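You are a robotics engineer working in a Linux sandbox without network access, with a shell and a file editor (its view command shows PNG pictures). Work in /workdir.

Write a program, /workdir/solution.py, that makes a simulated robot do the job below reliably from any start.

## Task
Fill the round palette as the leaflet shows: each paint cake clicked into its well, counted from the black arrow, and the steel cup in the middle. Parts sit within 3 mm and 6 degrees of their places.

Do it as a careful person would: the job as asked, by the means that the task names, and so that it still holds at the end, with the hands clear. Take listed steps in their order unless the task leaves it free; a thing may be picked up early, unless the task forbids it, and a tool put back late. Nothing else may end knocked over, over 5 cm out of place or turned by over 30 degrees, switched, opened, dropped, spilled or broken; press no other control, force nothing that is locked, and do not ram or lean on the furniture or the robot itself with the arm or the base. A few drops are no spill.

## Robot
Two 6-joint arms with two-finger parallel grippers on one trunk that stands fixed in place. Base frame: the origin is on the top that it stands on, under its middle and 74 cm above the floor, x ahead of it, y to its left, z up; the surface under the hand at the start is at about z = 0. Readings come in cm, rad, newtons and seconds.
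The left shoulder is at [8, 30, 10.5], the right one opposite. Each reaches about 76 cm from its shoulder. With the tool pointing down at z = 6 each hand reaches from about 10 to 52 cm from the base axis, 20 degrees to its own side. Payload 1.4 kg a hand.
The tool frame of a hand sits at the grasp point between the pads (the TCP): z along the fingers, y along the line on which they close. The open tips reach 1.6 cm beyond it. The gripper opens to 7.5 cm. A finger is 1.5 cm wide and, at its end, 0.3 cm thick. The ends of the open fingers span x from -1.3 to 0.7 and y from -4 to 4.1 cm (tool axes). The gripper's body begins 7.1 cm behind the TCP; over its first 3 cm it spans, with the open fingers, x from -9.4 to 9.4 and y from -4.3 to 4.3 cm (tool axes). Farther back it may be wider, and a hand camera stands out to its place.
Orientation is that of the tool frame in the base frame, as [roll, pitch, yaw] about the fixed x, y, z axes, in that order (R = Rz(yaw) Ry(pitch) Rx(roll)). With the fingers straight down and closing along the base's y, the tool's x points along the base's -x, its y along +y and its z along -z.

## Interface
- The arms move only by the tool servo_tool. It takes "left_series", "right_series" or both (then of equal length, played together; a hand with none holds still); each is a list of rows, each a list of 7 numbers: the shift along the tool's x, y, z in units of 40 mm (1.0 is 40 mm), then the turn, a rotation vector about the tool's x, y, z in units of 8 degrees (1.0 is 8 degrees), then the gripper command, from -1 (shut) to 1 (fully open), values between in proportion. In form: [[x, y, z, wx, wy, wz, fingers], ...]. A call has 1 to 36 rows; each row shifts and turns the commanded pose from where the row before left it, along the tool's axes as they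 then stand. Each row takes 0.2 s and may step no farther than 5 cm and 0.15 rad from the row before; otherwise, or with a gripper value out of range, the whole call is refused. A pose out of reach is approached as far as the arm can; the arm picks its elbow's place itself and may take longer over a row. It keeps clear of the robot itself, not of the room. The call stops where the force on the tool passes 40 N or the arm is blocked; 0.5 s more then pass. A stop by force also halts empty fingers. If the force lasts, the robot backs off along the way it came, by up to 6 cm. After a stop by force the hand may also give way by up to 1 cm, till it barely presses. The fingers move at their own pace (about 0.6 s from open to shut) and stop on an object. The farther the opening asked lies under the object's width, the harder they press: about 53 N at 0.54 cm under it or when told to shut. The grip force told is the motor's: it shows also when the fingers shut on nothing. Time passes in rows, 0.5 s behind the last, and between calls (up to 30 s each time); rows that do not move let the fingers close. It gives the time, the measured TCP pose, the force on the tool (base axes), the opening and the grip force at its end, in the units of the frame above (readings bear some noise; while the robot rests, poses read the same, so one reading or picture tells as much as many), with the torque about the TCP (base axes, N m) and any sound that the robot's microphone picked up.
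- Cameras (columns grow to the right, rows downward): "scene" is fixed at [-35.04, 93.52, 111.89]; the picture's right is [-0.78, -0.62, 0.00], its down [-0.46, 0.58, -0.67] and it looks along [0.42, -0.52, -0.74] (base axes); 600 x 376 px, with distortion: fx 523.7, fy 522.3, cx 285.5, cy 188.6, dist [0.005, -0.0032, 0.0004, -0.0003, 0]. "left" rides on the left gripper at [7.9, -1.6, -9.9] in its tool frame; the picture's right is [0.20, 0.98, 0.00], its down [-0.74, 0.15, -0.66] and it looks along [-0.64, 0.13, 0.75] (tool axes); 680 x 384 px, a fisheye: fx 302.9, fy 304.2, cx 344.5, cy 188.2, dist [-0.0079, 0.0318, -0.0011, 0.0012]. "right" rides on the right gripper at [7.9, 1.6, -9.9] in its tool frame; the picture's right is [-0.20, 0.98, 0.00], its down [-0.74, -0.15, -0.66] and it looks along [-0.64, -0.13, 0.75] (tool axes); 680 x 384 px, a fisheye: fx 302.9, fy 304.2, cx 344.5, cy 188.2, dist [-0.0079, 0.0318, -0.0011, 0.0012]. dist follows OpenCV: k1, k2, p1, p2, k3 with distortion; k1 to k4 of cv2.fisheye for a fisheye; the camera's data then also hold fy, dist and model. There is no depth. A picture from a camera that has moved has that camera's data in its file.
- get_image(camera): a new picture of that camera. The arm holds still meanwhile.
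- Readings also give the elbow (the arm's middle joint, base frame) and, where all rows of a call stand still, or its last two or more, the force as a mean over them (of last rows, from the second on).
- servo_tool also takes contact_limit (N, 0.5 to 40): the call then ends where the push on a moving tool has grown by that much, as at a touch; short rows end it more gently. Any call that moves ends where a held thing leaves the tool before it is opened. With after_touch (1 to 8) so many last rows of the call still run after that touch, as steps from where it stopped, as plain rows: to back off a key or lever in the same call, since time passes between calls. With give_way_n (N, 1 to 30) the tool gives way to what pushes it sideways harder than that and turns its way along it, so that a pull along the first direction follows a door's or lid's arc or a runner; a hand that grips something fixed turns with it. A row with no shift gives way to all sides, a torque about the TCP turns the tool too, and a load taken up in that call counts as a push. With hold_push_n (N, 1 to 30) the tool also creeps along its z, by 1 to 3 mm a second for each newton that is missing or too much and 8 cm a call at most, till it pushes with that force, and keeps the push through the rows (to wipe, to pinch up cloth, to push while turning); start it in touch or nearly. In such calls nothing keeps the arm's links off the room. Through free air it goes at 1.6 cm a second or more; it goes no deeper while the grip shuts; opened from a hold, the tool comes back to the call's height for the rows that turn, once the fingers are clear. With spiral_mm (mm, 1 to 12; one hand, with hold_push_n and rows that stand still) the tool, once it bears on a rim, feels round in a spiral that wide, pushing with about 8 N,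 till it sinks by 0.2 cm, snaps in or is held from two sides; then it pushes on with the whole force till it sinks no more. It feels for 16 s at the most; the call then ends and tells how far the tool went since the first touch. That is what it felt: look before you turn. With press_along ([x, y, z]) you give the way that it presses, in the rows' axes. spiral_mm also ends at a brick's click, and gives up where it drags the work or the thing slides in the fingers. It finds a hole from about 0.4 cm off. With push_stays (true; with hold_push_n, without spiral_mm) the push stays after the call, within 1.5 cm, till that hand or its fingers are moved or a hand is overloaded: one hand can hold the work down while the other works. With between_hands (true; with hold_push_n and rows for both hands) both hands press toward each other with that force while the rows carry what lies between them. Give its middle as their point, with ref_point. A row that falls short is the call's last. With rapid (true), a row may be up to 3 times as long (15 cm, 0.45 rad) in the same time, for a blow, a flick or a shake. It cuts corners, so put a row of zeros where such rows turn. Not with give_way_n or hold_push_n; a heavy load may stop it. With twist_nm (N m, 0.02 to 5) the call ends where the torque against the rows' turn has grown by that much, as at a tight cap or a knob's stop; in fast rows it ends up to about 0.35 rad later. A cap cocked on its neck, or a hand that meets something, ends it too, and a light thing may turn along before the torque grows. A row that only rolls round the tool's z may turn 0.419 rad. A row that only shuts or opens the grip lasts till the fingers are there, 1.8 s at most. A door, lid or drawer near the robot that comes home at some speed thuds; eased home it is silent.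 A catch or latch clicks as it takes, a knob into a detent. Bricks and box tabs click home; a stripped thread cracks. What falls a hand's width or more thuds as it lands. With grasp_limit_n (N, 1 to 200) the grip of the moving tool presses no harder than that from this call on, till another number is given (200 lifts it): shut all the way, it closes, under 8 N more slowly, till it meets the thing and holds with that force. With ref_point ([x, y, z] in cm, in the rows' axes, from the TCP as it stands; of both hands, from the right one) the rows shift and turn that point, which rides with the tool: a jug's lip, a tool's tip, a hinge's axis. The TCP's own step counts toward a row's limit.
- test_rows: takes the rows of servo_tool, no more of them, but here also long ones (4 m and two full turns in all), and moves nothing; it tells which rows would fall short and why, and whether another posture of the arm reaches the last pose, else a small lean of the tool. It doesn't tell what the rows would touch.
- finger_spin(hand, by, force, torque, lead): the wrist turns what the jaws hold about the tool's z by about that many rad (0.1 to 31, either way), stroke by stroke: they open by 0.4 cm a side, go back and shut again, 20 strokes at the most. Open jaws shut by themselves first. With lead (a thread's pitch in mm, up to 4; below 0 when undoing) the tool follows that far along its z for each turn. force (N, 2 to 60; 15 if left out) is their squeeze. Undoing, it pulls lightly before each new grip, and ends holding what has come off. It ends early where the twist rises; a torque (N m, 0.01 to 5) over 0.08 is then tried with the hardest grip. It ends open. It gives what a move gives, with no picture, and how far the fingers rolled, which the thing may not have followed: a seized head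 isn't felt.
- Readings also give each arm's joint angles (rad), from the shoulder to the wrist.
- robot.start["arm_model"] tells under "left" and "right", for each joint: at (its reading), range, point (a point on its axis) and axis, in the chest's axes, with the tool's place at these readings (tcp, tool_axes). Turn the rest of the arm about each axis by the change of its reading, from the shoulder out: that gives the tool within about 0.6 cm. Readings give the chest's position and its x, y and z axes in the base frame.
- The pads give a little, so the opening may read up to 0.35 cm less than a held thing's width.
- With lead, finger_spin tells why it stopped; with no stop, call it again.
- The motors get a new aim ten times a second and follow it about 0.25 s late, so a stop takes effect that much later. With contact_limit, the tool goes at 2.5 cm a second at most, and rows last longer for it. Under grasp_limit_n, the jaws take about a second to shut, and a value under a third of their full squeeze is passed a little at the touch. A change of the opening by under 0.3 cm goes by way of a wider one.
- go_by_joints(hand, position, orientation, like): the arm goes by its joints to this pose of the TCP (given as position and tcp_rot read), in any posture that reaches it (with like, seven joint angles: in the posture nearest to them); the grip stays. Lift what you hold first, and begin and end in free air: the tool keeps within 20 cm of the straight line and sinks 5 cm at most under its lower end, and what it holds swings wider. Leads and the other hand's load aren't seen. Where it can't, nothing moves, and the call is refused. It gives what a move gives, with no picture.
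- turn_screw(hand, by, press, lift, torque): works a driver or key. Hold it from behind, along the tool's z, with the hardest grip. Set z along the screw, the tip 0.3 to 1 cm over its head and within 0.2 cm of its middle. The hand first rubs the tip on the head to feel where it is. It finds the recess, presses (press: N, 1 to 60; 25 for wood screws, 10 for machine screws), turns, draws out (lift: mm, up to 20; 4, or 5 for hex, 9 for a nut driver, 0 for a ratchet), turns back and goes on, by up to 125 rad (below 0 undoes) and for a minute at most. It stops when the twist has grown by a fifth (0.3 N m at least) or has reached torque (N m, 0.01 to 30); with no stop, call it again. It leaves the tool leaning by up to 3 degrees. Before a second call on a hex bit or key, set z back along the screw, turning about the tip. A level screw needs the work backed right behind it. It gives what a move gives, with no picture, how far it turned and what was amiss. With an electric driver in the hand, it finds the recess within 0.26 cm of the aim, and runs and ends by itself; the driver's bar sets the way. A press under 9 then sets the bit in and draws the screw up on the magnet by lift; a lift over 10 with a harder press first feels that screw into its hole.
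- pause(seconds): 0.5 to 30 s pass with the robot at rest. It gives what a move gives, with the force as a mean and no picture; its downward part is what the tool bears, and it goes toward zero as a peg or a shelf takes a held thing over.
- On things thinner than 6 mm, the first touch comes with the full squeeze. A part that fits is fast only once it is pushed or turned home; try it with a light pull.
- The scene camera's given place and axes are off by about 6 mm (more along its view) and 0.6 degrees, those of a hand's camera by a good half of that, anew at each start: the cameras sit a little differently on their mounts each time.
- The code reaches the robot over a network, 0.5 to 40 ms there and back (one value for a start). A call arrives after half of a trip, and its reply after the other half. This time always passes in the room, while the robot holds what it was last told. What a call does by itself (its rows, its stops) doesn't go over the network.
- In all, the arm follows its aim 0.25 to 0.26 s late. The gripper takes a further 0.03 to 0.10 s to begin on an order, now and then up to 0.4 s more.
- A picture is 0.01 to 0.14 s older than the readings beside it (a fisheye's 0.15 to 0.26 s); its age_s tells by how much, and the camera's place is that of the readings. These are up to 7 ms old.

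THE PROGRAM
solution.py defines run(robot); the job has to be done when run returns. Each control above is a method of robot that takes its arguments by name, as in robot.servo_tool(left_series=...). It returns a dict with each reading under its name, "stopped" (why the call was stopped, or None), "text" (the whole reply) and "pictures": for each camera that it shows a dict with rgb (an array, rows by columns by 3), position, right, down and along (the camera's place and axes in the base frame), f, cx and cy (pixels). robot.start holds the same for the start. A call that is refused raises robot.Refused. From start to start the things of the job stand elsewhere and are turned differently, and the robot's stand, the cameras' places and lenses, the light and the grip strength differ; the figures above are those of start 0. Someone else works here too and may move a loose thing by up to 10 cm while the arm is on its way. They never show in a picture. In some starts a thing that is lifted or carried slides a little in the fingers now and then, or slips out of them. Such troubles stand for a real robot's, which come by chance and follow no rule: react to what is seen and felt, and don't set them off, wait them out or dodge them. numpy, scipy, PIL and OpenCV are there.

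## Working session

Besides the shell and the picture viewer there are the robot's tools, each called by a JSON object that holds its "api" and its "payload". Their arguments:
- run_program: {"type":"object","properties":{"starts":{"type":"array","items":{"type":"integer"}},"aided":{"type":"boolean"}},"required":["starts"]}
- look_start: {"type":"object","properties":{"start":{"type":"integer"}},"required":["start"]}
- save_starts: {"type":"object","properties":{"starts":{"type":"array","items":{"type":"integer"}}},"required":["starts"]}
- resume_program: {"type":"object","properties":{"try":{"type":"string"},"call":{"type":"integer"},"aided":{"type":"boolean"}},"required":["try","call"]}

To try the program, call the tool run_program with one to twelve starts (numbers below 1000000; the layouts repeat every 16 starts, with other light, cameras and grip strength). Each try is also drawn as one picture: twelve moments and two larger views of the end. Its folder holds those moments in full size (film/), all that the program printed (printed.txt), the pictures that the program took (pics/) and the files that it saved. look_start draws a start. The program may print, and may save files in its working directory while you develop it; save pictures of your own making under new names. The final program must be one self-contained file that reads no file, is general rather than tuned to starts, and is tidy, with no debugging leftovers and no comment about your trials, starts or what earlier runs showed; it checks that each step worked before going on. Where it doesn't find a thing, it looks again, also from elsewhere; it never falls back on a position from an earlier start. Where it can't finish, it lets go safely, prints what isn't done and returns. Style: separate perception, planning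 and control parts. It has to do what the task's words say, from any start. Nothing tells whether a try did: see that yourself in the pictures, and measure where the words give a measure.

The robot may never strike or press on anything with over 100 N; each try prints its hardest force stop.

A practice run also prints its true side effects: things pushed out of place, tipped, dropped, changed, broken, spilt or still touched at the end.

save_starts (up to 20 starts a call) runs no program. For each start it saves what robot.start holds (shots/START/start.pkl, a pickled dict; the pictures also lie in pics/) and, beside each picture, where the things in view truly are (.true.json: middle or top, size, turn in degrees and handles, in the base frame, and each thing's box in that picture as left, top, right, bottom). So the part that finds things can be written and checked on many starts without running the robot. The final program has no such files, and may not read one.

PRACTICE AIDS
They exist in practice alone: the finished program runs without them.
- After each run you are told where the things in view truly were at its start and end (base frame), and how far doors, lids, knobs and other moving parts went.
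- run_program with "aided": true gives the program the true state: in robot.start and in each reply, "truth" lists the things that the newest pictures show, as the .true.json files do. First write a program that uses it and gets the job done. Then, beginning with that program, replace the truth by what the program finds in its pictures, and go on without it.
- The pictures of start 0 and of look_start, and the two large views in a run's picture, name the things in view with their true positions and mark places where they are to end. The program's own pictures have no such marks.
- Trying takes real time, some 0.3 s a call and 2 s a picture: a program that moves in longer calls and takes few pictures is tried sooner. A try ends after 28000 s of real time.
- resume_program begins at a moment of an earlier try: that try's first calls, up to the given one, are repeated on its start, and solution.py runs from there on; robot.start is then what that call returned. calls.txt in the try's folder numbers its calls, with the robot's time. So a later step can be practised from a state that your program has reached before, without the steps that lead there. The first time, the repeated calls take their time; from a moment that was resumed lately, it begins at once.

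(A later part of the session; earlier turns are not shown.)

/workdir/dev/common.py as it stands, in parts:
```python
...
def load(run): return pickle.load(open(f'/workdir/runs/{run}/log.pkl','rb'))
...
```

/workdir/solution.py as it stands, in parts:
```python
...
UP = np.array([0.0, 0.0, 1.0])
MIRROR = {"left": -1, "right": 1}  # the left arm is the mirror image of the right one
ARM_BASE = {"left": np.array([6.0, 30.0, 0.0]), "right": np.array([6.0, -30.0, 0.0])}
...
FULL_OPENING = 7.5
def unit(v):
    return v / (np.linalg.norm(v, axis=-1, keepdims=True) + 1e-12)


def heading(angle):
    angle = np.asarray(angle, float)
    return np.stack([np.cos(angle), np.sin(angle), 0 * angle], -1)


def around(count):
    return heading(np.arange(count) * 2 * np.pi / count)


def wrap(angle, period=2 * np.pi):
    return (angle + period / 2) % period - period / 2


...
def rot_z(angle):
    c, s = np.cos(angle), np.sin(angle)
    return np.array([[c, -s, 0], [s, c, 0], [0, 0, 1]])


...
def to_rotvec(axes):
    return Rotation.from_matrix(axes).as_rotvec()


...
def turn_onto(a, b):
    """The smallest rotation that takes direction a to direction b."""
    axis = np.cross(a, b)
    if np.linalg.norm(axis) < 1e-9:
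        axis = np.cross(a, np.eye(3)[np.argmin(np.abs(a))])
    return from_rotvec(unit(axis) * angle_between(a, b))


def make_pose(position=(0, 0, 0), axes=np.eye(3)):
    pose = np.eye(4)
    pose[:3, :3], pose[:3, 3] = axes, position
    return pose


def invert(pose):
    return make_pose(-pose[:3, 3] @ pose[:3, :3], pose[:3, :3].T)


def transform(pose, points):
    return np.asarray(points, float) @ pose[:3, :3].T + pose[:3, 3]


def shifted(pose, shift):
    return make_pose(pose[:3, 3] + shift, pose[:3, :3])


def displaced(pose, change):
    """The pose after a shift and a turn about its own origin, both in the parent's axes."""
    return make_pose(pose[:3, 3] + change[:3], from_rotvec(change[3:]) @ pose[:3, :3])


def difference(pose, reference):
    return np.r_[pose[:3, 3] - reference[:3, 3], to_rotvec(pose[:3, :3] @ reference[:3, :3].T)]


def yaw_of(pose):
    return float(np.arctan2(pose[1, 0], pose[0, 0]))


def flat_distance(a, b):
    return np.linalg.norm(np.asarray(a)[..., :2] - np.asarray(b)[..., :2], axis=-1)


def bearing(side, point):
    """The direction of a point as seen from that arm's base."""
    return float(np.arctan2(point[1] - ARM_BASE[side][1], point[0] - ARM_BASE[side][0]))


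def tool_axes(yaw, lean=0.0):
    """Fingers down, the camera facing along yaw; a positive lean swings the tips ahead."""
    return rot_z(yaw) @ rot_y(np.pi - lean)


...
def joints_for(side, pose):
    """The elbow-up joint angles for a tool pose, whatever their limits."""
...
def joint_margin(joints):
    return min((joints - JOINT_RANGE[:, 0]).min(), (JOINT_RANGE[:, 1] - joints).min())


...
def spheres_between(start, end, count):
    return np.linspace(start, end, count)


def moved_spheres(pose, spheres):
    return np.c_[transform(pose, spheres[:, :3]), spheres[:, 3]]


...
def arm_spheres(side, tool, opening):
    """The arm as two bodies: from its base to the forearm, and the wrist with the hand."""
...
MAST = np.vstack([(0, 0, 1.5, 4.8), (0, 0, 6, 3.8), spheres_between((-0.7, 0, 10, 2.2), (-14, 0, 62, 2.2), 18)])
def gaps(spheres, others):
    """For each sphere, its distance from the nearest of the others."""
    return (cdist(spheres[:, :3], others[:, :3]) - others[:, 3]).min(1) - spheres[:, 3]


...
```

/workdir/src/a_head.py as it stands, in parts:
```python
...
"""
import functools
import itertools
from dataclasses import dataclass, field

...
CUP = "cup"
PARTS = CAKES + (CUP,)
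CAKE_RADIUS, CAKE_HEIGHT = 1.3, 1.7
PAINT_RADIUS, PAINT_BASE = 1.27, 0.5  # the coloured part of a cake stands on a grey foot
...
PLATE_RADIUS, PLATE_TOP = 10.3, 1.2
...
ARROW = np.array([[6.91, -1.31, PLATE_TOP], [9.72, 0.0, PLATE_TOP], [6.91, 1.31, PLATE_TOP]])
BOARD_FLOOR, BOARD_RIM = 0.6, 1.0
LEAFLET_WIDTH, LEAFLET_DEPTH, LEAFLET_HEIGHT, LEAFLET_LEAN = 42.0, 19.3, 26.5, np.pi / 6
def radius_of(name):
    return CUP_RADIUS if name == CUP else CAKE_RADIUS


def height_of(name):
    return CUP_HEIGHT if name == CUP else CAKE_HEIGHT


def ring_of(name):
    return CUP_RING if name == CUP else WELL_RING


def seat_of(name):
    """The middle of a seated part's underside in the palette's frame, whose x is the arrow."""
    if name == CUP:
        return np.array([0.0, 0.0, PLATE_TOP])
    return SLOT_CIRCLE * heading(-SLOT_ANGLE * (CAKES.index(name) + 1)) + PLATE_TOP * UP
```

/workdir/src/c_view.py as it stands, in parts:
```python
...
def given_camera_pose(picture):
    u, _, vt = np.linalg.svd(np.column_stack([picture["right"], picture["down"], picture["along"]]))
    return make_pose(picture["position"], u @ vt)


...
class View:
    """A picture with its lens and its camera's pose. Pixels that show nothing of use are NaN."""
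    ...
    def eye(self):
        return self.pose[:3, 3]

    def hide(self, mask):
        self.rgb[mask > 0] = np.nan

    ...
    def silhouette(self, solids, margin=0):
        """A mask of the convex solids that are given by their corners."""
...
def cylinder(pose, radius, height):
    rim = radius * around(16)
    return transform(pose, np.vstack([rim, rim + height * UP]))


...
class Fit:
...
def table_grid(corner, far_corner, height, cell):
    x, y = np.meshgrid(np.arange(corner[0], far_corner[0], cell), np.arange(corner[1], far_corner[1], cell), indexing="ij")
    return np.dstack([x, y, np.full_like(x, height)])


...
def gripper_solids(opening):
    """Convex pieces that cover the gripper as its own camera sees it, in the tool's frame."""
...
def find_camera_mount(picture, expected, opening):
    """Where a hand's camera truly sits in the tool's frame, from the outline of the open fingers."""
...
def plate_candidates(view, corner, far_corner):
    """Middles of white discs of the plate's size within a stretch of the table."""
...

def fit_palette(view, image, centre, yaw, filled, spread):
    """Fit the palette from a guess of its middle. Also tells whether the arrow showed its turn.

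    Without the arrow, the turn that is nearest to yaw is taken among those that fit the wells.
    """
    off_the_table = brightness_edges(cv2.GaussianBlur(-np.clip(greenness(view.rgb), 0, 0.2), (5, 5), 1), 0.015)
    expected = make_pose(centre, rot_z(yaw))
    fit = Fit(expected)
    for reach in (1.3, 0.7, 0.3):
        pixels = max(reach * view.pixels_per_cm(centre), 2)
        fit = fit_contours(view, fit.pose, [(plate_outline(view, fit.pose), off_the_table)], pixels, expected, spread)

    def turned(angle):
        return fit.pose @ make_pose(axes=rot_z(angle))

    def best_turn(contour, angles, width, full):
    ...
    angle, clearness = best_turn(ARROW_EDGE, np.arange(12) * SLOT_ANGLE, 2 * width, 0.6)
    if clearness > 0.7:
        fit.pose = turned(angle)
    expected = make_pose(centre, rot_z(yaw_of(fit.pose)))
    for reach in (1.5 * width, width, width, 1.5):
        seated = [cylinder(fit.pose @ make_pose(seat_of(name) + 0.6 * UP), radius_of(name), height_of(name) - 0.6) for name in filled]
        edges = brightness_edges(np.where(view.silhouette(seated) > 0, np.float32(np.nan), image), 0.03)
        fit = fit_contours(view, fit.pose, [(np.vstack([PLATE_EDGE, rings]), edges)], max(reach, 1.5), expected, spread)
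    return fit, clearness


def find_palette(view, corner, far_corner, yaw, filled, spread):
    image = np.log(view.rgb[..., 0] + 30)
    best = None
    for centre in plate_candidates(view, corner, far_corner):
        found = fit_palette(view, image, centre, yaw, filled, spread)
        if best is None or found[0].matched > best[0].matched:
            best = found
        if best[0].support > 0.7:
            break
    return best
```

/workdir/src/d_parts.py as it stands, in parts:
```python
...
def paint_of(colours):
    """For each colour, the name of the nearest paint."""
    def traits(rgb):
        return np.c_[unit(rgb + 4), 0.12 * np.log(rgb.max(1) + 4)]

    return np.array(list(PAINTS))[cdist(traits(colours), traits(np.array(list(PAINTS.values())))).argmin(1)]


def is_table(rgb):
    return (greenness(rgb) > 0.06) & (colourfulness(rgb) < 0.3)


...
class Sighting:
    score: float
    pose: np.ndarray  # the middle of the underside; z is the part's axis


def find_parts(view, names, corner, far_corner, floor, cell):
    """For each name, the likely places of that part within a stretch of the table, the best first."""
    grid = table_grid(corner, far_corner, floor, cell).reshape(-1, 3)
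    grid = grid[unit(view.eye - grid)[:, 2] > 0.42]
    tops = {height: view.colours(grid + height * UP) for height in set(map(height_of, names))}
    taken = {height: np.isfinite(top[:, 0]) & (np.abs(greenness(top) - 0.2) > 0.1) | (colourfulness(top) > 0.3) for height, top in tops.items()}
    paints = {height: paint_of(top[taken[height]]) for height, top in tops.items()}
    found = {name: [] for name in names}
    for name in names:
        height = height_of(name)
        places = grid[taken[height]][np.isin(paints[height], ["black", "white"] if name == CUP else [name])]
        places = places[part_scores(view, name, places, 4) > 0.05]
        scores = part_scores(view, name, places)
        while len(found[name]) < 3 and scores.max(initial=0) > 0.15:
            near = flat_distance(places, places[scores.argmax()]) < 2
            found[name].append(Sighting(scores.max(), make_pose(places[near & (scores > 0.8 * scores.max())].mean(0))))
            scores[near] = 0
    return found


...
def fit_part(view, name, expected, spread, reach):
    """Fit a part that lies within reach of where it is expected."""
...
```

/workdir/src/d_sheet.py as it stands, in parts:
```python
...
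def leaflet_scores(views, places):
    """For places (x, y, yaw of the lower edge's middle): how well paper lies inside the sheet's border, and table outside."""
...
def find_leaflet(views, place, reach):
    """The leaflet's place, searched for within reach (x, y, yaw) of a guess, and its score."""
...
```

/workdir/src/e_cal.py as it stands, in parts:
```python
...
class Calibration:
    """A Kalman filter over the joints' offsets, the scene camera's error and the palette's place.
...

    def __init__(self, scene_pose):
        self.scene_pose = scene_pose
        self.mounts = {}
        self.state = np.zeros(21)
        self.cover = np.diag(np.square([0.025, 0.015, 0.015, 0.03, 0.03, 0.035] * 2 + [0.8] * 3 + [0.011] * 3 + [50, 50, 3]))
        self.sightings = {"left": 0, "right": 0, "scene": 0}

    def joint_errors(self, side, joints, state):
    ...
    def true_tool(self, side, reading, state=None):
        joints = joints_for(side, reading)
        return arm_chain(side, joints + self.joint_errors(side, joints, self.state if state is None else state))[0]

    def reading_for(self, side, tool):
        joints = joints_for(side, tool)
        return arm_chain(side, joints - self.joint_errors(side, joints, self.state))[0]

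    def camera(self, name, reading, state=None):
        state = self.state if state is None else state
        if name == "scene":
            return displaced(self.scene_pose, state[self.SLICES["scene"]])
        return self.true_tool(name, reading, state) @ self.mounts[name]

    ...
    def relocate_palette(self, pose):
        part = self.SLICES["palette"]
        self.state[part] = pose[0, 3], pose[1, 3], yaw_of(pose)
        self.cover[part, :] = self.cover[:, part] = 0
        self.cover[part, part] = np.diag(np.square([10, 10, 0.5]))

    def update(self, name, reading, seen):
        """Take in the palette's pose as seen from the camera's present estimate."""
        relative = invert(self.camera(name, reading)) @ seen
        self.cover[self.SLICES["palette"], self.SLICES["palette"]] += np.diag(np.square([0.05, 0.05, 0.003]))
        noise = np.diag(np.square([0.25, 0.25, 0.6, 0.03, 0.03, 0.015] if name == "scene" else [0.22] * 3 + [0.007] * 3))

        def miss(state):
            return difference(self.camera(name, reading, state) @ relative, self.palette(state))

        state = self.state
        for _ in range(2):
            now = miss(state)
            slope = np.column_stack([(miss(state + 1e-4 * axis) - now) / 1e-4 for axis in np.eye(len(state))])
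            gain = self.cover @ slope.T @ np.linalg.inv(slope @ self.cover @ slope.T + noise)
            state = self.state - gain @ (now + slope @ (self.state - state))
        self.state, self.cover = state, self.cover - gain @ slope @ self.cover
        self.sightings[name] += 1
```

View /workdir/out/a.png

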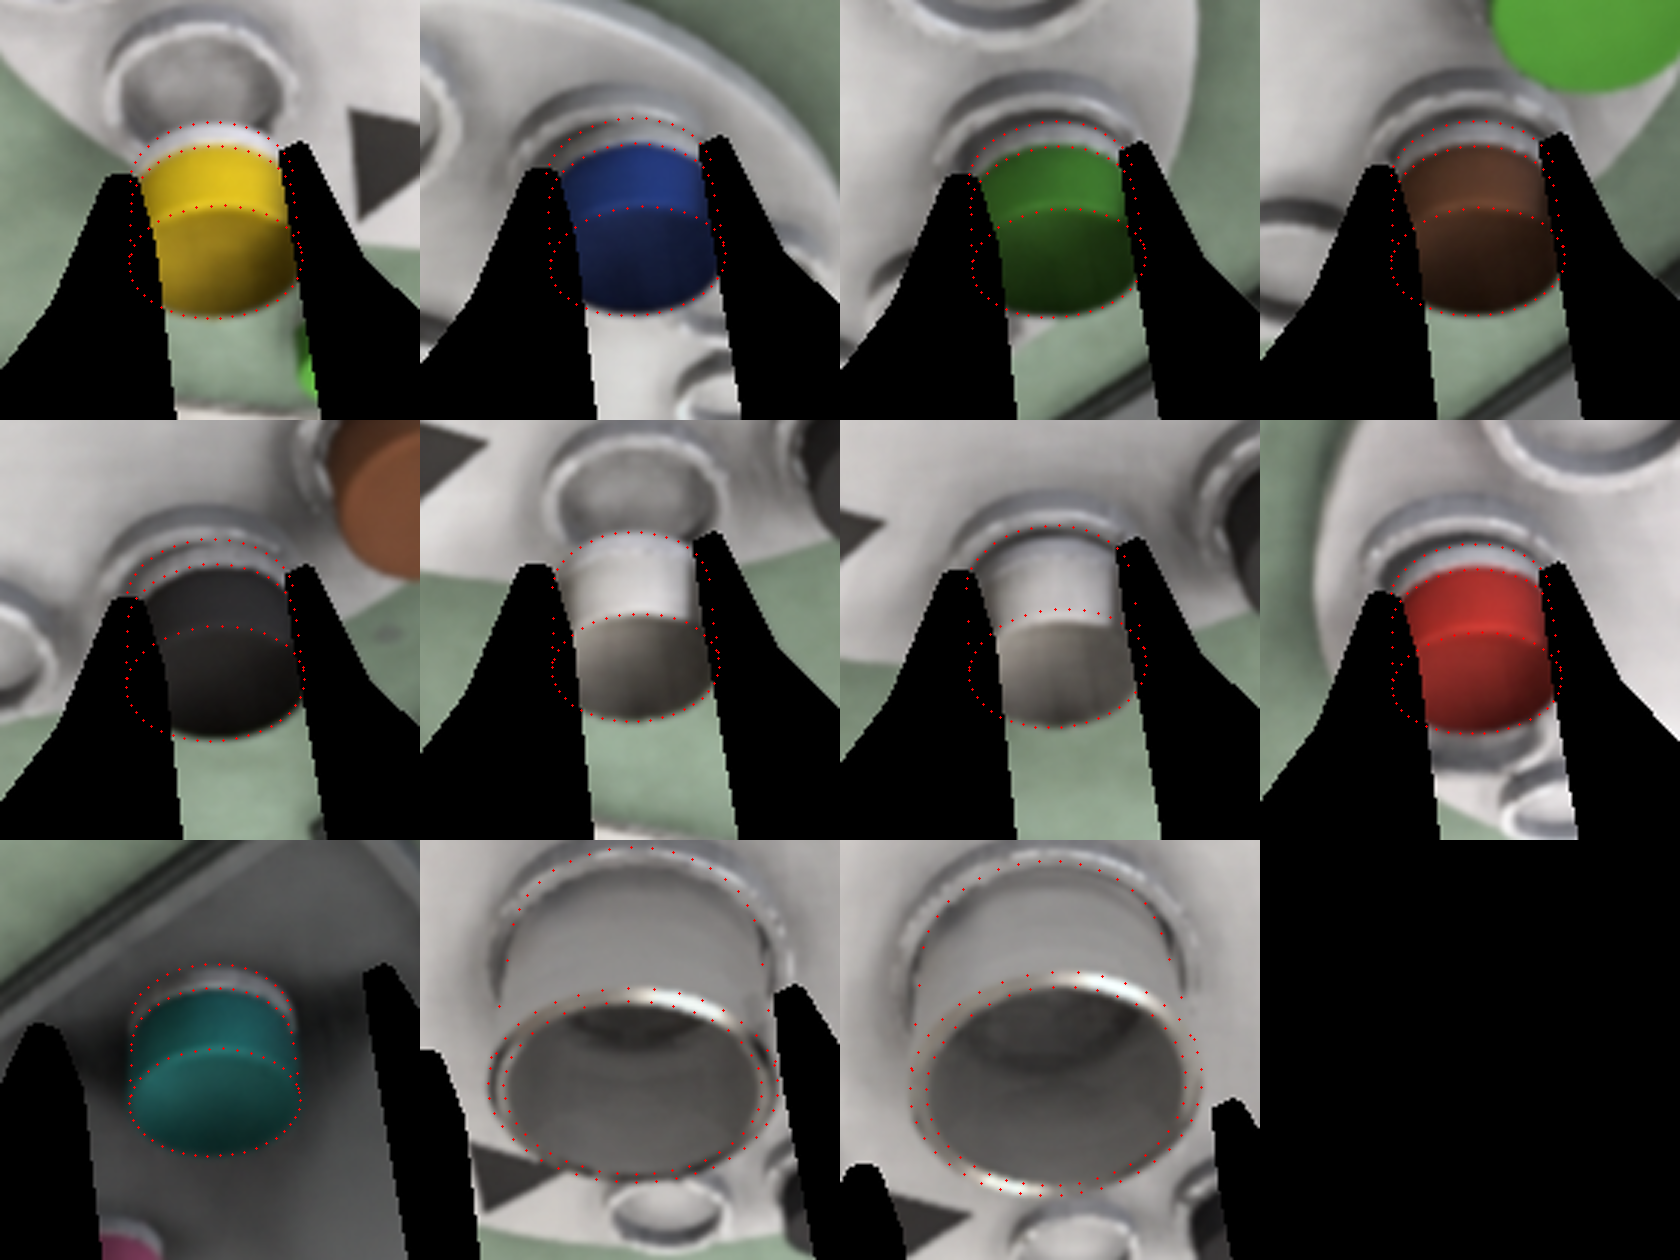

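```bash
cd /workdir; python - <<'E'
s=open('src/e_cal.py').read()
a=s.index('    def update(')
s=s[:a]+'''    def update(self, name, reading, relative):
        """Take in the palette's pose relative to a camera, unless it is too far from what was expected."""
        self.cover[self.SLICES["palette"], self.SLICES["palette"]] += np.diag(np.square([0.05, 0.05, 0.003]))
        noise = np.diag(np.square([0.25, 0.25, 0.6, 0.03, 0.03, 0.015] if name == "scene" else [0.22] * 3 + [0.007] * 3))

        def miss(state):
            return difference(self.camera(name, reading, state) @ relative, self.palette(state))

        state = self.state
        for _ in range(2):
            now = miss(state)
            slope = np.column_stack([(miss(state + 1e-4 * axis) - now) / 1e-4 for axis in np.eye(len(state))])
            surprise = now + slope @ (self.state - state)
            weight = np.linalg.inv(slope @ self.cover @ slope.T + noise)
            gain = self.cover @ slope.T @ weight
            state = self.state - gain @ surprise
        if surprise @ weight @ surprise > 36:
            return False
        self.state, self.cover = state, self.cover - gain @ slope @ self.cover
        return True
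'''
s=s.replace('''        self.sightings = {"left": 0, "right": 0, "scene": 0}\n''','')
s=s.replace('''    def __init__(self, scene_pose):
        self.scene_pose = scene_pose
        self.mounts = {}
''','''    def __init__(self, scene_pose, mounts):
        self.scene_pose, self.mounts = scene_pose, mounts
''')
open('src/e_cal.py','w').write(s)
s=open('src/d_sheet.py').read()
s+='''def leaflet_gaps(place, points):
    """Distances of points from the leaflet with its stand; zero inside it."""
    x, y, z = transform(invert(make_pose([*place[:2], 0], rot_z(place[2]))), points).T
    outside = [z * np.sin(LEAFLET_LEAN) - x * np.cos(LEAFLET_LEAN), x - LEAFLET_DEPTH, abs(y) - LEAFLET_WIDTH / 2, z - LEAFLET_HEIGHT]
    return np.linalg.norm(np.maximum(outside, 0), axis=0)


'''
open('src/d_sheet.py','w').write(s)
s=open('src/d_parts.py').read()
s=s.replace('''    score: float
    pose: np.ndarray  # the middle of the underside; z is the part's axis
''','''    score: float
    place: np.ndarray  # the middle of the underside
    distance: float  # from the camera
''')
s=s.replace('''            found[name].append(Sighting(scores.max(), make_pose(places[near & (scores > 0.8 * scores.max())].mean(0))))
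''','''            place = places[near & (scores > 0.8 * scores.max())].mean(0)
            found[name].append(Sighting(scores.max(), place, np.linalg.norm(place - view.eye)))
''')
open('src/d_parts.py','w').write(s)
E
printf '\n\n' >> src/e_cal.py
cat > src/f_scene.py <<'E'
# ======================================================================
# Perception: what is known of the table
# ======================================================================

TABLE = np.array([[-10.0, -76.0], [70.0, 76.0]])  # the stretch that the arms can reach


@dataclass
class Shot:
    """A picture, with each hand's pose and opening as they were read."""
    camera: str
    picture: dict
    readings: dict
    openings: dict


@dataclass
class Load:
    """A part in a hand."""
    name: str
    side: str
    pose: np.ndarray  # in the tool's frame


def calibration_from(shots):
    """The calibration to begin with, from one shot of each camera."""
    mounts = {}
    for side in MIRROR:
        shot = shots[side]
        given = invert(shot.readings[side]) @ given_camera_pose(shot.picture)
        fit = find_camera_mount(shot.picture, given, shot.openings[side])
        mounts[side] = fit.pose if fit.support > 0.3 else given
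    return Calibration(given_camera_pose(shots["scene"].picture), mounts)


class Scene:
    def __init__(self, calibration):
        self.calibration = calibration
        self.palette_found = self.arrow_found = False
        self.leaflet = None
        self.sightings = {name: [] for name in PARTS}
        self.seated = []  # the parts that were seen to lie in their wells
        self.bare_spots = np.zeros((0, 3))

    @property
    def palette(self):
        return self.calibration.palette()

    def seat(self, name):
        return transform(self.palette, seat_of(name))

    def place(self, name):
        """Where a part most likely is, or None if it has not been seen."""
        if name in self.seated:
            return self.seat(name)
        if not self.sightings[name]:
            return None
        places = np.array([sighting.place for sighting in self.sightings[name]])
        scores, distances = np.array([(sighting.score, sighting.distance) for sighting in self.sightings[name]]).T
        votes = (cdist(places, places) < 4) * scores ** 4
        return np.average(places, 0, votes[votes.sum(1).argmax()] / distances ** 2)

    def forget(self, name, place, radius):
        self.sightings[name] = [s for s in self.sightings[name] if flat_distance(s.place, place) > radius]

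    def remember(self, name, place):
        self.sightings[name] = [Sighting(1.0, place, 1.0)]

    def view(self, shot, load=None):
        """The shot's view by the present calibration, with the gripper and its load hidden."""
        view = View(shot.picture, self.calibration.camera(shot.camera, shot.readings.get(shot.camera)))
        if shot.camera in MIRROR:
            solids = gripper_solids(shot.openings[shot.camera])
            solids += [cylinder(load.pose, radius_of(load.name), height_of(load.name))] if load else []
            view.hide(view.silhouette([transform(self.tool(shot, shot.camera), solid) for solid in solids], 2))
        return view

    def tool(self, shot, side):
        return self.calibration.true_tool(side, shot.readings[side])

    def in_sight(self, shot, eye, point):
        """Whether neither the robot nor the leaflet stands between a camera and a point."""
        robot = [MAST]
        for side in MIRROR:
            links, hand = arm_spheres(side, self.tool(shot, side), shot.openings[side])
            robot += [links] if side == shot.camera else [links, hand]
        ray = spheres_between([*point, -0.5], [*eye, 0.5], 80)
        return gaps(ray, np.vstack(robot)).min() > 0 and (self.leaflet is None or leaflet_gaps(self.leaflet, ray[:, :3]).min() > 0.3)

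    def see_palette(self, shot, load=None):
        """Learn from the palette in a shot. Gives its pose as this very picture shows it, or None."""
        view, reading = self.view(shot, load), shot.readings.get(shot.camera)
        stretch = self.palette[:2, 3] + [[-15], [15]] if self.palette_found else TABLE
        fit, arrow_shows = find_palette(view, *stretch, yaw_of(self.palette), self.seated)
        if fit.seen < 220 or fit.support < (0.35 if shot.camera == "scene" else 0.5):
            return None
        relative = invert(view.pose) @ fit.pose
        if not (self.palette_found and self.calibration.update(shot.camera, reading, relative)):
            self.calibration.relocate_palette(fit.pose)
            self.calibration.update(shot.camera, reading, relative)
            self.palette_found, self.arrow_found = True, False
        self.arrow_found |= arrow_shows
        return self.calibration.camera(shot.camera, reading) @ relative

    def see_parts(self, shot, view, stretch, cell):
        """Sightings of the loose parts, without those that something else accounts for."""
        found = find_parts(view, [name for name in PARTS if name not in self.seated], *stretch, BOARD_FLOOR / 2, cell)
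        taken = [(self.seat(name), radius_of(name) + 1) for name in self.seated]
        dark = [(transform(self.palette, ARROW.mean(0)), 2.5)] + [(s.place, 4) for s in found.get(CUP, []) if s.score > 0.65]
        return {name: [s for s in sightings
                       if all(flat_distance(s.place, place) > radius for place, radius in taken + dark * (name == "black"))
                       and self.in_sight(shot, view.eye, s.place + height_of(name) * UP)]
                for name, sightings in found.items()}

    def take_stock(self, shots):
        """Find the leaflet, the loose parts and the bare spots of the table afresh."""
        views = [self.view(shot) for shot in shots]
        near_views = [view for view in views if view.fisheye]
        place, score = find_leaflet(near_views, np.array([50.0, 0, 0]), np.array([14, 42, 0.32]))
        self.leaflet = place if score > 30 else self.leaflet
        self.sightings = {name: [] for name in PARTS}
        for shot, view in zip(shots, views):
            for name, sightings in self.see_parts(shot, view, TABLE, 0.35).items():
                self.sightings[name] += [s for s in sightings if s.score > 0.3]
        grid = table_grid(*TABLE, 0, 1.0)
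        bare = np.any([is_table(view.colours(grid)) for view in near_views], 0)
        self.bare_spots = grid[::2, ::2][cv2.distanceTransform(np.uint8(bare), cv2.DIST_L2, 5)[::2, ::2] > 4.5]

    def see_leaflet(self, view):
        """Follow the leaflet if a view shows clearly that it has been moved."""
        if self.leaflet is not None:
            place, score = find_leaflet([view], self.leaflet, np.array([10, 9, 0.16]))
            if score > max(leaflet_scores([view], [self.leaflet])[0], 0) + 25:
                self.leaflet = place

    def see_from_above(self, shot, name, place):
        """Look for a part from above its place, and note its neighbours. Gives its pose or None."""
        view = self.view(shot)
        self.see_leaflet(view)
        found = self.see_parts(shot, view, place[:2] + [[-14], [14]], 0.25)
        for other, sightings in found.items():
            if sightings and sightings[0].score > 0.75:
                self.sightings[other] = sightings[:1]
        for sighting in found[name]:
            fit = fit_part(view, name, make_pose(sighting.place), [1, 1, 0.4, 0.01, 0.01, 0.01], 0.6)
            if sighting.score > 0.3 and shows_part(view, name, fit):
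                self.remember(name, fit.pose[:3, 3])
                return fit.pose
        self.forget(name, place, 5)
        return None

    def see_closely(self, shot, name, pose):
        """The pose of a part that lies about where it is expected, or None."""
        view = self.view(shot)
        fit = fit_part(view, name, pose, [0.5, 0.5, 0.3, 0.01, 0.01, 0.01], 0.6)
        return fit.pose if shows_part(view, name, fit) else None

    def see_load(self, shot, load):
        """Correct where the load sits between the fingers. Tells whether it was seen."""
        view = self.view(shot)
        view.pose = self.calibration.mounts[load.side]
        fit = fit_part(view, load.name, load.pose, [0.05, 0.05, 0.1, 0.01, 0.01, 0.01], 0.5)
        if shows_part(view, load.name, fit):
            load.pose = fit.pose
            return True
        return False

    def see_seated(self, shot, name, palette):
        """Whether a part lies in its well."""
        seat = palette @ make_pose(seat_of(name))
        pose = self.see_closely(shot, name, seat)
        return pose is not None and np.linalg.norm(np.cross(pose[:3, 3] - seat[:3, 3], unit(self.view(shot).eye - seat[:3, 3]))) < 0.25


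E
cat > src/g_plan.py <<'E'
# ======================================================================
# Planning
# ======================================================================

LEANS = (0.15, 0.3, 0.0, 0.45, -0.15, 0.6, -0.3, 0.75, -0.45, -0.6)
TURNS = np.linspace(-1.4, 1.4, 15)  # of the hand, away from the arm's own direction
LIFTS = ((6.5, 0), (6.5, 2.5), (5, 2.5), (3.5, 1.5))  # from the work: up, and toward the middle of the arm's reach
MIDDLE_REACH = 24.0
RELAY_COST = 4.0

# Poses as swing (toward the other arm), reach, height and lean.
PARKED = (-1.1, 15, 12, -0.15)
SWEEPS = (((0.6, 22, 17, 0.1), (1.3, 14, 12, -0.15), (0.6, 15, 12, -0.15), (0, 26, 19, 0.2), (-0.3, 15, 12, -0.15), PARKED),
          ((-1.6, 16, 14, 0), (-0.7, 28, 15, 0.1), (-0.1, 13, 9, -0.4), (0.3, 28, 15, 0.1), (0.95, 27, 15, 0.1), (1.7, 13, 10, -0.3)))


def arm_pose(side, swing, reach, height, lean, turn=0.0):
    angle = MIRROR[side] * swing
    return make_pose(ARM_BASE[side] + reach * heading(angle) + height * UP, tool_axes(angle + turn, lean))


def overlook(side, point, height, turn):
    """A pose from which that hand's camera has a point and its surroundings in view."""
    reach = np.clip(flat_distance(point, ARM_BASE[side]) - 6, 16, 33)
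    return arm_pose(side, MIRROR[side] * bearing(side, point), reach, height, 0.12, turn)


def opening_for(name):
    return min(2 * radius_of(name) + 2.2, FULL_OPENING)


def release_opening(name):
    return 2 * radius_of(name) + 0.9


def upright_in_tool(point, depth, lean):
    """The pose, in a leaning tool's frame, of an upright part whose underside lies that far below a point of the tool."""
    axes = tool_axes(0, lean).T
    return make_pose(point - depth * axes[:, 2], axes)


def grip_for(name, lean):
    """How a part is held: so high up that the fingertips stay above the rim of its well."""
    tip = np.array([0.1 + 0.4 * np.sin(lean), 0, 1.6])
    return upright_in_tool(tip, (1.8 if name == CUP else 0.82) + 0.4 * abs(np.sin(lean)), lean)


def touch_for(name, lean):
    """How a part is pressed: with the lowest corner of the shut fingers on the middle of its top."""
    return upright_in_tool(np.array([np.clip(0.1 + 4 * lean, -0.45, 0.6), 0, 1.6]), height_of(name), lean)


def lean_of(grip):
    """The lean at which the tool holds a part upright."""
    return float(np.arctan2(-grip[0, 2], -grip[2, 2]))


def glide(side, poses, step):
    """Small steps through the poses, swinging about the arm's base. The first pose is left out."""
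    def swing(angle):
        return make_pose(ARM_BASE[side], rot_z(angle))

    path = []
    for start, end in zip(poses, poses[1:]):
        first, last = bearing(side, start[:3, 3]), bearing(side, end[:3, 3])
        start, end = invert(swing(first)) @ start, invert(swing(last)) @ end
        change = difference(end, start)
        way = np.hypot(np.linalg.norm(change[:3]), (last - first) * max(start[0, 3], end[0, 3]))
        count = int(max(way / step, np.linalg.norm(change[3:] + (last - first) * UP) / 0.125)) + 1
        path += [swing(first + share * (last - first)) @ displaced(start, share * change) for share in np.arange(1, count + 1) / count]
    return path


@dataclass
class Stand:
    """A pose at which a hand does its work, and the pose above it from which it looks, comes and leaves."""
    side: str
    pose: np.ndarray
    hover: np.ndarray
    grip: np.ndarray  # the part's pose in the tool's frame
    cost: float


class Planner:
    """Plans for one part, on the table as it is known now. The arm that is not at work is taken to be parked."""

    def __init__(self, scene, name=None):
        self.scene, self.name = scene, name
        places = {other: scene.place(other) for other in PARTS if other != name}
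        self.things = np.array([[*scene.palette[:2, 3], PLATE_TOP, PLATE_RADIUS]]  # upright cylinders: x, y, top, radius
                               + [[*place + height_of(other) * UP, radius_of(other)] for other, place in places.items() if place is not None])
        self.other_arm = {side: np.vstack(arm_spheres(other, arm_pose(other, *PARKED), FULL_OPENING))
                          for side, other in itertools.permutations(MIRROR)}

    def tightness(self, side, pose, opening, room, grip=None):
        """How near a pose comes to each limit: 0 leaves all the room that is wished for, 1 leaves none."""
        links, hand = arm_spheres(side, pose, opening)
        if grip is not None:
            hand = np.vstack([hand, moved_spheres(pose @ grip, np.c_[radius_of(self.name) * around(6), np.zeros(6)])])
        beside = np.maximum(cdist(hand[:, :2], self.things[:, :2]) - self.things[:, 3], 0)
        above = np.maximum(hand[:, 2:3] - self.things[:, 2], 0)
        margins = [joint_margin(joints_for(side, self.scene.calibration.reading_for(side, pose))) / 0.15,
                   (gaps(hand, np.vstack([links[:12], MAST])).min() + 0.2) / 2.5,
                   gaps(np.vstack([hand, links[12:]]), self.other_arm[side]).min() / 4,
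                   min((np.hypot(beside, above) - hand[:, 3:]).min(), (hand[:, 2] - hand[:, 3]).min() + 0.5) / room]
        if self.scene.leaflet is not None:
            margins.append(((leaflet_gaps(self.scene.leaflet, hand[:, :3]) - hand[:, 3]).min() - 0.7) / 2.5)
        return np.maximum(1 - np.array(margins), 0)

    def stand(self, side, pose, grip, opening):
        """The stand for a pose of the tool, or None if the arm cannot get there and away again."""
        if joint_margin(joints_for(side, pose)) < -0.05:
            return None
        tight = self.tightness(side, pose, opening, 0.8)
        if tight.max() >= 1:
            return None
        inward = np.sign(MIDDLE_REACH - flat_distance(pose[:3, 3], ARM_BASE[side])) * heading(bearing(side, pose[:3, 3]))
        for rank, (up, back) in enumerate(LIFTS):
            hover = shifted(pose, up * UP + back * inward)
            if self.tightness(side, hover, opening, 0.8).max() < max(tight.max(), 0.75):
                return Stand(side, pose, hover, grip, 2.5 * (tight ** 2).sum() + 0.15 * rank ** 2)
        return None

    def stands(self, side, place, grip, opening):
        """The stands that bring a part, gripped like this, upright to a place; the best first."""
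        found, lean = [], lean_of(grip)
        for turn in TURNS:
            axes = tool_axes(bearing(side, place) + turn, lean)
            stand = self.stand(side, make_pose(place - axes @ grip[:3, 3], axes), grip, opening)
            if stand:
                stand.cost += 0.7 * turn ** 2 + 2 * (lean - LEANS[0]) ** 2
                found.append(stand)
        return sorted(found, key=lambda stand: stand.cost)

    def seat_stands(self, side, grip):
        return self.stands(side, self.scene.seat(self.name), grip, release_opening(self.name))

    def relay_stands(self, side, grip):
        """Stands that set the part down on bare table, where both arms can get at it if that may be."""
        spots = self.scene.bare_spots
        free = (cdist(spots[:, :2], self.things[:, :2]) - self.things[:, 3]).min(1) - radius_of(self.name)
        reaches = np.array([flat_distance(spots, base) for base in ARM_BASE.values()])
        awkward = np.maximum([5 - free, (reaches.max(0) - 40) / 2, 16 - reaches.min(0), 16 - flat_distance(spots, MAST[0]), spots[:, 0] - 36], 0)
        for spot in spots[free > 2.5][awkward.sum(0)[free > 2.5].argsort()]:
            found = self.stands(side, spot, grip, opening_for(self.name))
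            if found and found[0].cost < RELAY_COST:
                return found
        return []

    def pick_stands(self, place):
        """The stands for picking the part up, the best first. Those that need a relay on the way cost more."""
        found = []
        for side, lean in itertools.product(MIRROR, LEANS):
            grip = grip_for(self.name, lean)
            picks = self.stands(side, place, grip, opening_for(self.name))
            seats = self.seat_stands(side, grip) if picks else []
            for stand in picks:
                stand.cost += min(seats[0].cost, RELAY_COST) if seats else RELAY_COST
            found += picks
        return sorted(found, key=lambda stand: stand.cost)

    def press_stands(self):
        found = [stand for side, lean in itertools.product(MIRROR, LEANS)
                 for stand in self.stands(side, self.scene.seat(self.name), touch_for(self.name, lean), 0)]
        return sorted(found, key=lambda stand: stand.cost)

    def route(self, side, start, goal, opening, grip=None):
        """The roomiest of a few ways between two poses in free air, or None if all of them meet something."""
        first, last = (arm_pose(side, MIRROR[side] * bearing(side, pose[:3, 3]), MIDDLE_REACH - 3, 12, 0.05) for pose in (start, goal))
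        limit = max(1, self.tightness(side, start, opening, 2, grip).max() + 0.1)
        found = []
        for between in ([], [first], [last], [first, last]):
            path = glide(side, [start, *between, goal], 3.5)
            tight = np.array([self.tightness(side, pose, opening, 2, grip) for pose in path])
            if tight.max() < limit:
                found.append(((tight ** 3).sum() + 0.05 * len(path), path))
        return min(found, key=lambda way: way[0])[1] if found else None


E
cat > src/h_ctrl.py <<'E'
# ======================================================================
# Control
# ======================================================================

MOST_ROWS = 36
STEPS_PER_PART = 18
SURVEYS_PER_PART = 3


class Setback(Exception):
    """A step did not work; it may be tried again."""


class Arms:
    """Moves the hands by their true poses, and keeps what the robot last told."""

    def __init__(self, robot):
        self.robot, self.reply = robot, robot.start
        self.asked_openings = dict.fromkeys(MIRROR, FULL_OPENING)
        self.sounds = []
        self.first_shots = {camera: self.shot(camera, picture) for camera, picture in robot.start["pictures"].items()}
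        self.calibration = calibration_from(self.first_shots)

    def reading(self, side):
        return make_pose(self.reply[f"{side}_position"], Rotation.from_euler("xyz", self.reply[f"{side}_tcp_rot"]).as_matrix())

    def tool(self, side):
        return self.calibration.true_tool(side, self.reading(side))

    def opening(self, side):
        return self.reply[f"{side}_grip_width"]

    def shot(self, camera, picture):
        return Shot(camera, picture, {side: self.reading(side) for side in MIRROR}, {side: self.opening(side) for side in MIRROR})

    def shoot(self, camera):
        reply = self.robot.get_image(camera=camera)
        self.listen(reply)
        return self.shot(camera, reply["pictures"][camera])

    def listen(self, reply):
        for line in reply["text"].splitlines():
            if line.startswith("heard"):
                self.sounds += re.findall(r"snap|pop", line)

    def rows(self, side, path, count):
        """Rows that lead along a path of true poses and then stand still, so many in all."""
        poses = [self.reading(side)] + [self.calibration.reading_for(side, pose) for pose in path]
        rows = np.zeros((count, 7))
        for row, start, end in zip(rows, poses, poses[1:]):
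            step = invert(start) @ end
            row[:6] = np.r_[step[:3, 3] / 4, np.degrees(to_rotvec(step[:3, :3])) / 8]
        rows[:, 6] = 2 * self.asked_openings[side] / FULL_OPENING - 1
        return rows.tolist()

    def can_follow(self, side, path):
        path = path[::-1][::len(path) // MOST_ROWS + 1][::-1]
        return "every row is in reach" in self.robot.test_rows(**{f"{side}_series": self.rows(side, path, len(path))})["text"]

    def follow(self, paths, rest=2, **options):
        """Move one hand or both along their paths, then rest for some rows so that a picture is up to date."""
        count = max(map(len, paths.values())) + rest
        series = {f"{side}_series": self.rows(side, path, count) for side, path in paths.items()}
        for first in range(0, count, MOST_ROWS):
            try:
                self.reply = self.robot.servo_tool(**{key: rows[first:first + MOST_ROWS] for key, rows in series.items()}, **options)
            except self.robot.Refused as refusal:
                raise Setback(f"a move was refused ({refusal})") from refusal
            self.listen(self.reply)
            if self.reply["stopped"]:
                raise Setback(f"a move was stopped ({self.reply['stopped']})")

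    def move(self, side, poses, step, rest=2, **options):
        self.follow({side: glide(side, [self.tool(side), *poses], step)}, rest, **options)

    def settle(self, side, goal, point, tolerance, rest=1):
        """Make up for the soft joints, till a point of the tool is where it would be at the goal."""
        for _ in range(4):
            miss = transform(goal, point) - transform(self.tool(side), point)
            if np.linalg.norm(miss / tolerance) < 1:
                break
            self.move(side, [shifted(self.tool(side), miss)], 1.0, rest)

    def set_opening(self, side, opening):
        self.asked_openings[side] = opening
        self.follow({side: []}, rest=4)

    def push_down(self, side, force, seconds):
        down = -UP @ self.tool(side)[:3, :3]
        self.follow({side: []}, rest=round(seconds / 0.2), hold_push_n=force, press_along=down.tolist())


class Job:
    def __init__(self, robot):
        self.arms = Arms(robot)
        self.scene = Scene(self.arms.calibration)
        self.load = None
        self.way_out = None  # the stand at which a hand is down among the things
        self.clicked = set()
        self.surveys = 0

    # Getting about

    def route(self, side, goal, name):
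        grip = self.load.pose if self.load and self.load.side == side else None
        opening = self.arms.opening(side) if grip is not None else self.arms.asked_openings[side]
        return Planner(self.scene, name).route(side, self.arms.tool(side), goal, opening, grip)

    def travel(self, side, goal):
        if np.linalg.norm(difference(goal, self.arms.tool(side)) * [1, 1, 1, 10, 10, 10]) > 2.5:
            path = self.route(side, goal, self.load and self.load.name)
            if path is None:
                raise Setback("there is no free way for the arm")
            self.arms.follow({side: path})

    def park_all_but(self, side):
        for other in MIRROR:
            if other != side:
                self.travel(other, arm_pose(other, *PARKED))

    def go_above(self, name, stands, opening):
        """Go to the hover of the first stand that the robot can take. Gives that stand, or None."""
        for stand in stands[:25]:
            self.park_all_but(stand.side)
            self.arms.asked_openings[stand.side] = opening
            path = self.route(stand.side, stand.hover, name)
            if path and self.arms.can_follow(stand.side, path + [stand.pose]):
                self.arms.follow({stand.side: path})
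                return stand
        return None

    def go_down(self, stand, goal, height):
        """Go from a stand's hover to that height above a goal near its pose."""
        self.way_out = stand
        self.arms.move(stand.side, [shifted(goal, 2.5 * UP), shifted(goal, height * UP)], 1.0)

    def go_up(self):
        stand, self.way_out = self.way_out, None
        if stand:
            tool = self.arms.tool(stand.side)
            self.arms.move(stand.side, [shifted(tool, np.clip(stand.hover[2, 3] - tool[2, 3], 0, 2.5) * UP), stand.hover], 1.2)

    # Looking

    def inspect_palette(self, side, turn):
        self.park_all_but(side)
        self.travel(side, overlook(side, self.scene.palette[:3, 3], 13 - 6 * abs(turn), turn))
        shot = self.arms.shoot(side)
        self.scene.see_palette(shot, self.load)
        return shot

    def survey(self):
        """Look over the whole table with all cameras, from other places each time."""
        shots = [self.arms.shoot("scene")] if self.surveys else list(self.arms.first_shots.values())
        if self.surveys:
            self.park_all_but(None)
        sweep = SWEEPS[self.surveys % len(SWEEPS)]
        self.surveys += 1
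        self.arms.asked_openings = dict.fromkeys(MIRROR, FULL_OPENING)
        for pose in sweep:
            self.arms.follow({side: glide(side, [self.arms.tool(side), arm_pose(side, *pose)], 3.5) for side in MIRROR})
            shots += [self.arms.shoot(side) for side in MIRROR]
        shots.append(self.arms.shoot("scene"))
        for shot in shots:
            self.scene.see_palette(shot)
        if not self.scene.palette_found:
            raise Setback("the palette was not seen")
        shots += [self.inspect_palette(side, turn) for side in MIRROR for turn in (0, 0.5 * MIRROR[side])]
        self.scene.take_stock(shots)

    def look_at_seat(self, side, name):
        """The pose of a part's seat as the hand's camera shows it now, or None if the hand had to look from elsewhere."""
        shot = self.arms.shoot(side)
        if self.load:
            self.check_load()
            if not self.scene.see_load(shot, self.load):
                raise Setback("it does not show properly between the fingers")
        palette = self.scene.see_palette(shot, self.load)
        if palette is not None and self.scene.arrow_found:
            return palette @ make_pose(seat_of(name))
        self.go_up()
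        self.scene.see_palette(self.arms.shoot("scene"))
        for turn in (0, 0.5, -0.5):
            self.inspect_palette(side, turn)
            if self.scene.arrow_found:
                break
        return None

    # Handling

    def holds(self, side, name):
        return -0.5 < self.arms.opening(side) - 2 * radius_of(name) < 0.2

    def check_load(self):
        if not self.holds(self.load.side, self.load.name):
            raise Setback("it is not between the fingers")

    def pick(self, name):
        """Pick a part up, unless it turns out to lie so far from its place that a new plan is due."""
        place = self.scene.place(name)
        stand = self.go_above(name, Planner(self.scene, name).pick_stands(place), opening_for(name))
        if stand is None:
            self.scene.forget(name, place, 4)
            raise Setback("no hand can get at it")
        side = stand.side
        part = self.scene.see_from_above(self.arms.shoot(side), name, place)
        if part is None:
            raise Setback("it is not where it was seen")
        if flat_distance(part[:3, 3], place) > 1.5:
            return
        self.go_down(stand, shifted(stand.pose, part[:3, 3] - place), 0.7)
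        part = self.scene.see_closely(self.arms.shoot(side), name, part)
        if part is None:
            raise Setback("it is not under the hand")
        goal = shifted(stand.pose, part[:3, 3] - place)
        self.arms.move(side, [goal], 0.4, rest=1)
        self.arms.settle(side, goal, stand.grip[:3, 3], [0.2, 0.2, 0.12])
        held = invert(self.arms.tool(side)) @ part
        self.load = Load(name, side, upright_in_tool(held[:3, 3] * [1, 0, 1], 0, lean_of(held)))
        self.arms.set_opening(side, 0)
        self.check_load()
        self.go_up()

    def line_up(self, name, stand, height):
        """From a stand's hover, bring the load or the shut fingers that high above their place. Tells whether they are there."""
        side = stand.side

        def aim(seat):
            grip, axes = self.load.pose if self.load else stand.grip, self.arms.tool(side)[:3, :3]
            axes = turn_onto(axes @ grip[:3, 2], seat[:3, 2]) @ axes
            return make_pose(seat[:3, 3] - axes @ grip[:3, 3], axes), grip[:3, 3]

        seat = self.look_at_seat(side, name)
        if seat is None or flat_distance(seat[:3, 3], (stand.pose @ stand.grip)[:3, 3]) > 1.5:
            return False
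        self.go_down(stand, aim(seat)[0], height + 0.2)
        for _ in range(3):
            seat = self.look_at_seat(side, name)
            if seat is None:
                return False
            goal, point = aim(seat)
            miss = flat_distance(transform(self.arms.tool(side), point), seat[:3, 3])
            if miss > 1.2:
                raise Setback("its well is not under the hand")
            goal = shifted(goal, height * UP)
            self.arms.move(side, [goal], 0.5, rest=1)
            self.arms.settle(side, goal, point, [0.05, 0.05, 0.25], rest=2)
            if miss < 0.35:
                return True
        raise Setback("the hand did not come to rest above the well")

    def push_home(self, side, name, force):
        """Push down on a part and listen for its click."""
        self.arms.sounds.clear()
        self.arms.push_down(side, force, 2.0)
        self.note_click(name)

    def note_click(self, name):
        if self.arms.sounds:
            self.clicked = self.clicked | {name} if self.arms.sounds[-1] == "snap" else self.clicked - {name}

    def let_go(self):
        load, self.load = self.load, None
        self.scene.remember(load.name, (self.arms.tool(load.side) @ load.pose)[:3, 3])
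        self.arms.set_opening(load.side, release_opening(load.name))
        self.go_up()

    def insert(self):
        """Put the load into its well, or down for another grip if this one does not reach the well."""
        name, side = self.load.name, self.load.side
        stands = Planner(self.scene, name).seat_stands(side, self.load.pose)
        stand = self.go_above(name, [stand for stand in stands if stand.cost < RELAY_COST + 1], 0)
        if stand is None:
            self.set_down()
        elif self.line_up(name, stand, ring_of(name)[2] - PLATE_TOP + 0.35):
            self.push_home(side, name, 4 if name == CUP else 12)
            if name not in self.clicked:
                seat = self.look_at_seat(side, name)
                if seat is None or (invert(seat) @ self.arms.tool(side) @ self.load.pose)[2, 3] > 0.4:
                    raise Setback("it did not enter its well")
            self.let_go()
            self.note_click(name)
            self.check_seated(side, name)

    def check_seated(self, side, name):
        shot = self.arms.shoot(side)
        self.scene.seated = [other for other in self.scene.seated if other != name] + [name]
        palette = self.scene.see_palette(shot)
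        if palette is not None and not self.scene.see_seated(shot, name, palette):
            self.scene.seated.remove(name)
            self.clicked.discard(name)
            raise Setback("it does not lie in its well")

    def press(self, name):
        """Click a cake that lies loose in its well, with the tips of the shut fingers."""
        stand = self.go_above(name, Planner(self.scene, name).press_stands(), 0)
        if stand is None:
            raise Setback("no hand can press it")
        if self.line_up(name, stand, 0.6):
            for force in (12, 24):
                if name not in self.clicked:
                    self.push_home(stand.side, name, force)
            self.go_up()
            self.arms.set_opening(stand.side, opening_for(name))
            self.check_seated(stand.side, name)
            if name not in self.clicked:
                raise Setback("it did not click")

    def set_down(self):
        name, side = self.load.name, self.load.side
        stand = self.go_above(name, Planner(self.scene, name).relay_stands(side, self.load.pose), 0)
        if stand is None:
            raise Setback("there is no free spot to set it down")
        self.go_down(stand, stand.pose, 1.0)
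        self.arms.push_down(side, 3, 2.0)
        self.let_go()

    def recover(self):
        """After a setback: give up a load that is gone, and get the hand into free air."""
        if self.load and not self.holds(self.load.side, self.load.name):
            load, self.load = self.load, None
            self.scene.remember(load.name, (self.arms.tool(load.side) @ load.pose)[:3, 3] * [1, 1, 0])
            self.arms.set_opening(load.side, release_opening(load.name))
        self.go_up()

    # The whole job

    def is_done(self, name):
        return name in self.scene.seated and (name == CUP or name in self.clicked)

    def fit(self, name):
        """Work on one part, step by step, till it is in its place or there is no point in going on."""
        last_survey = self.surveys + SURVEYS_PER_PART
        for _ in range(STEPS_PER_PART):
            try:
                self.recover()
                if self.is_done(name):
                    break
                if self.load:
                    self.insert()
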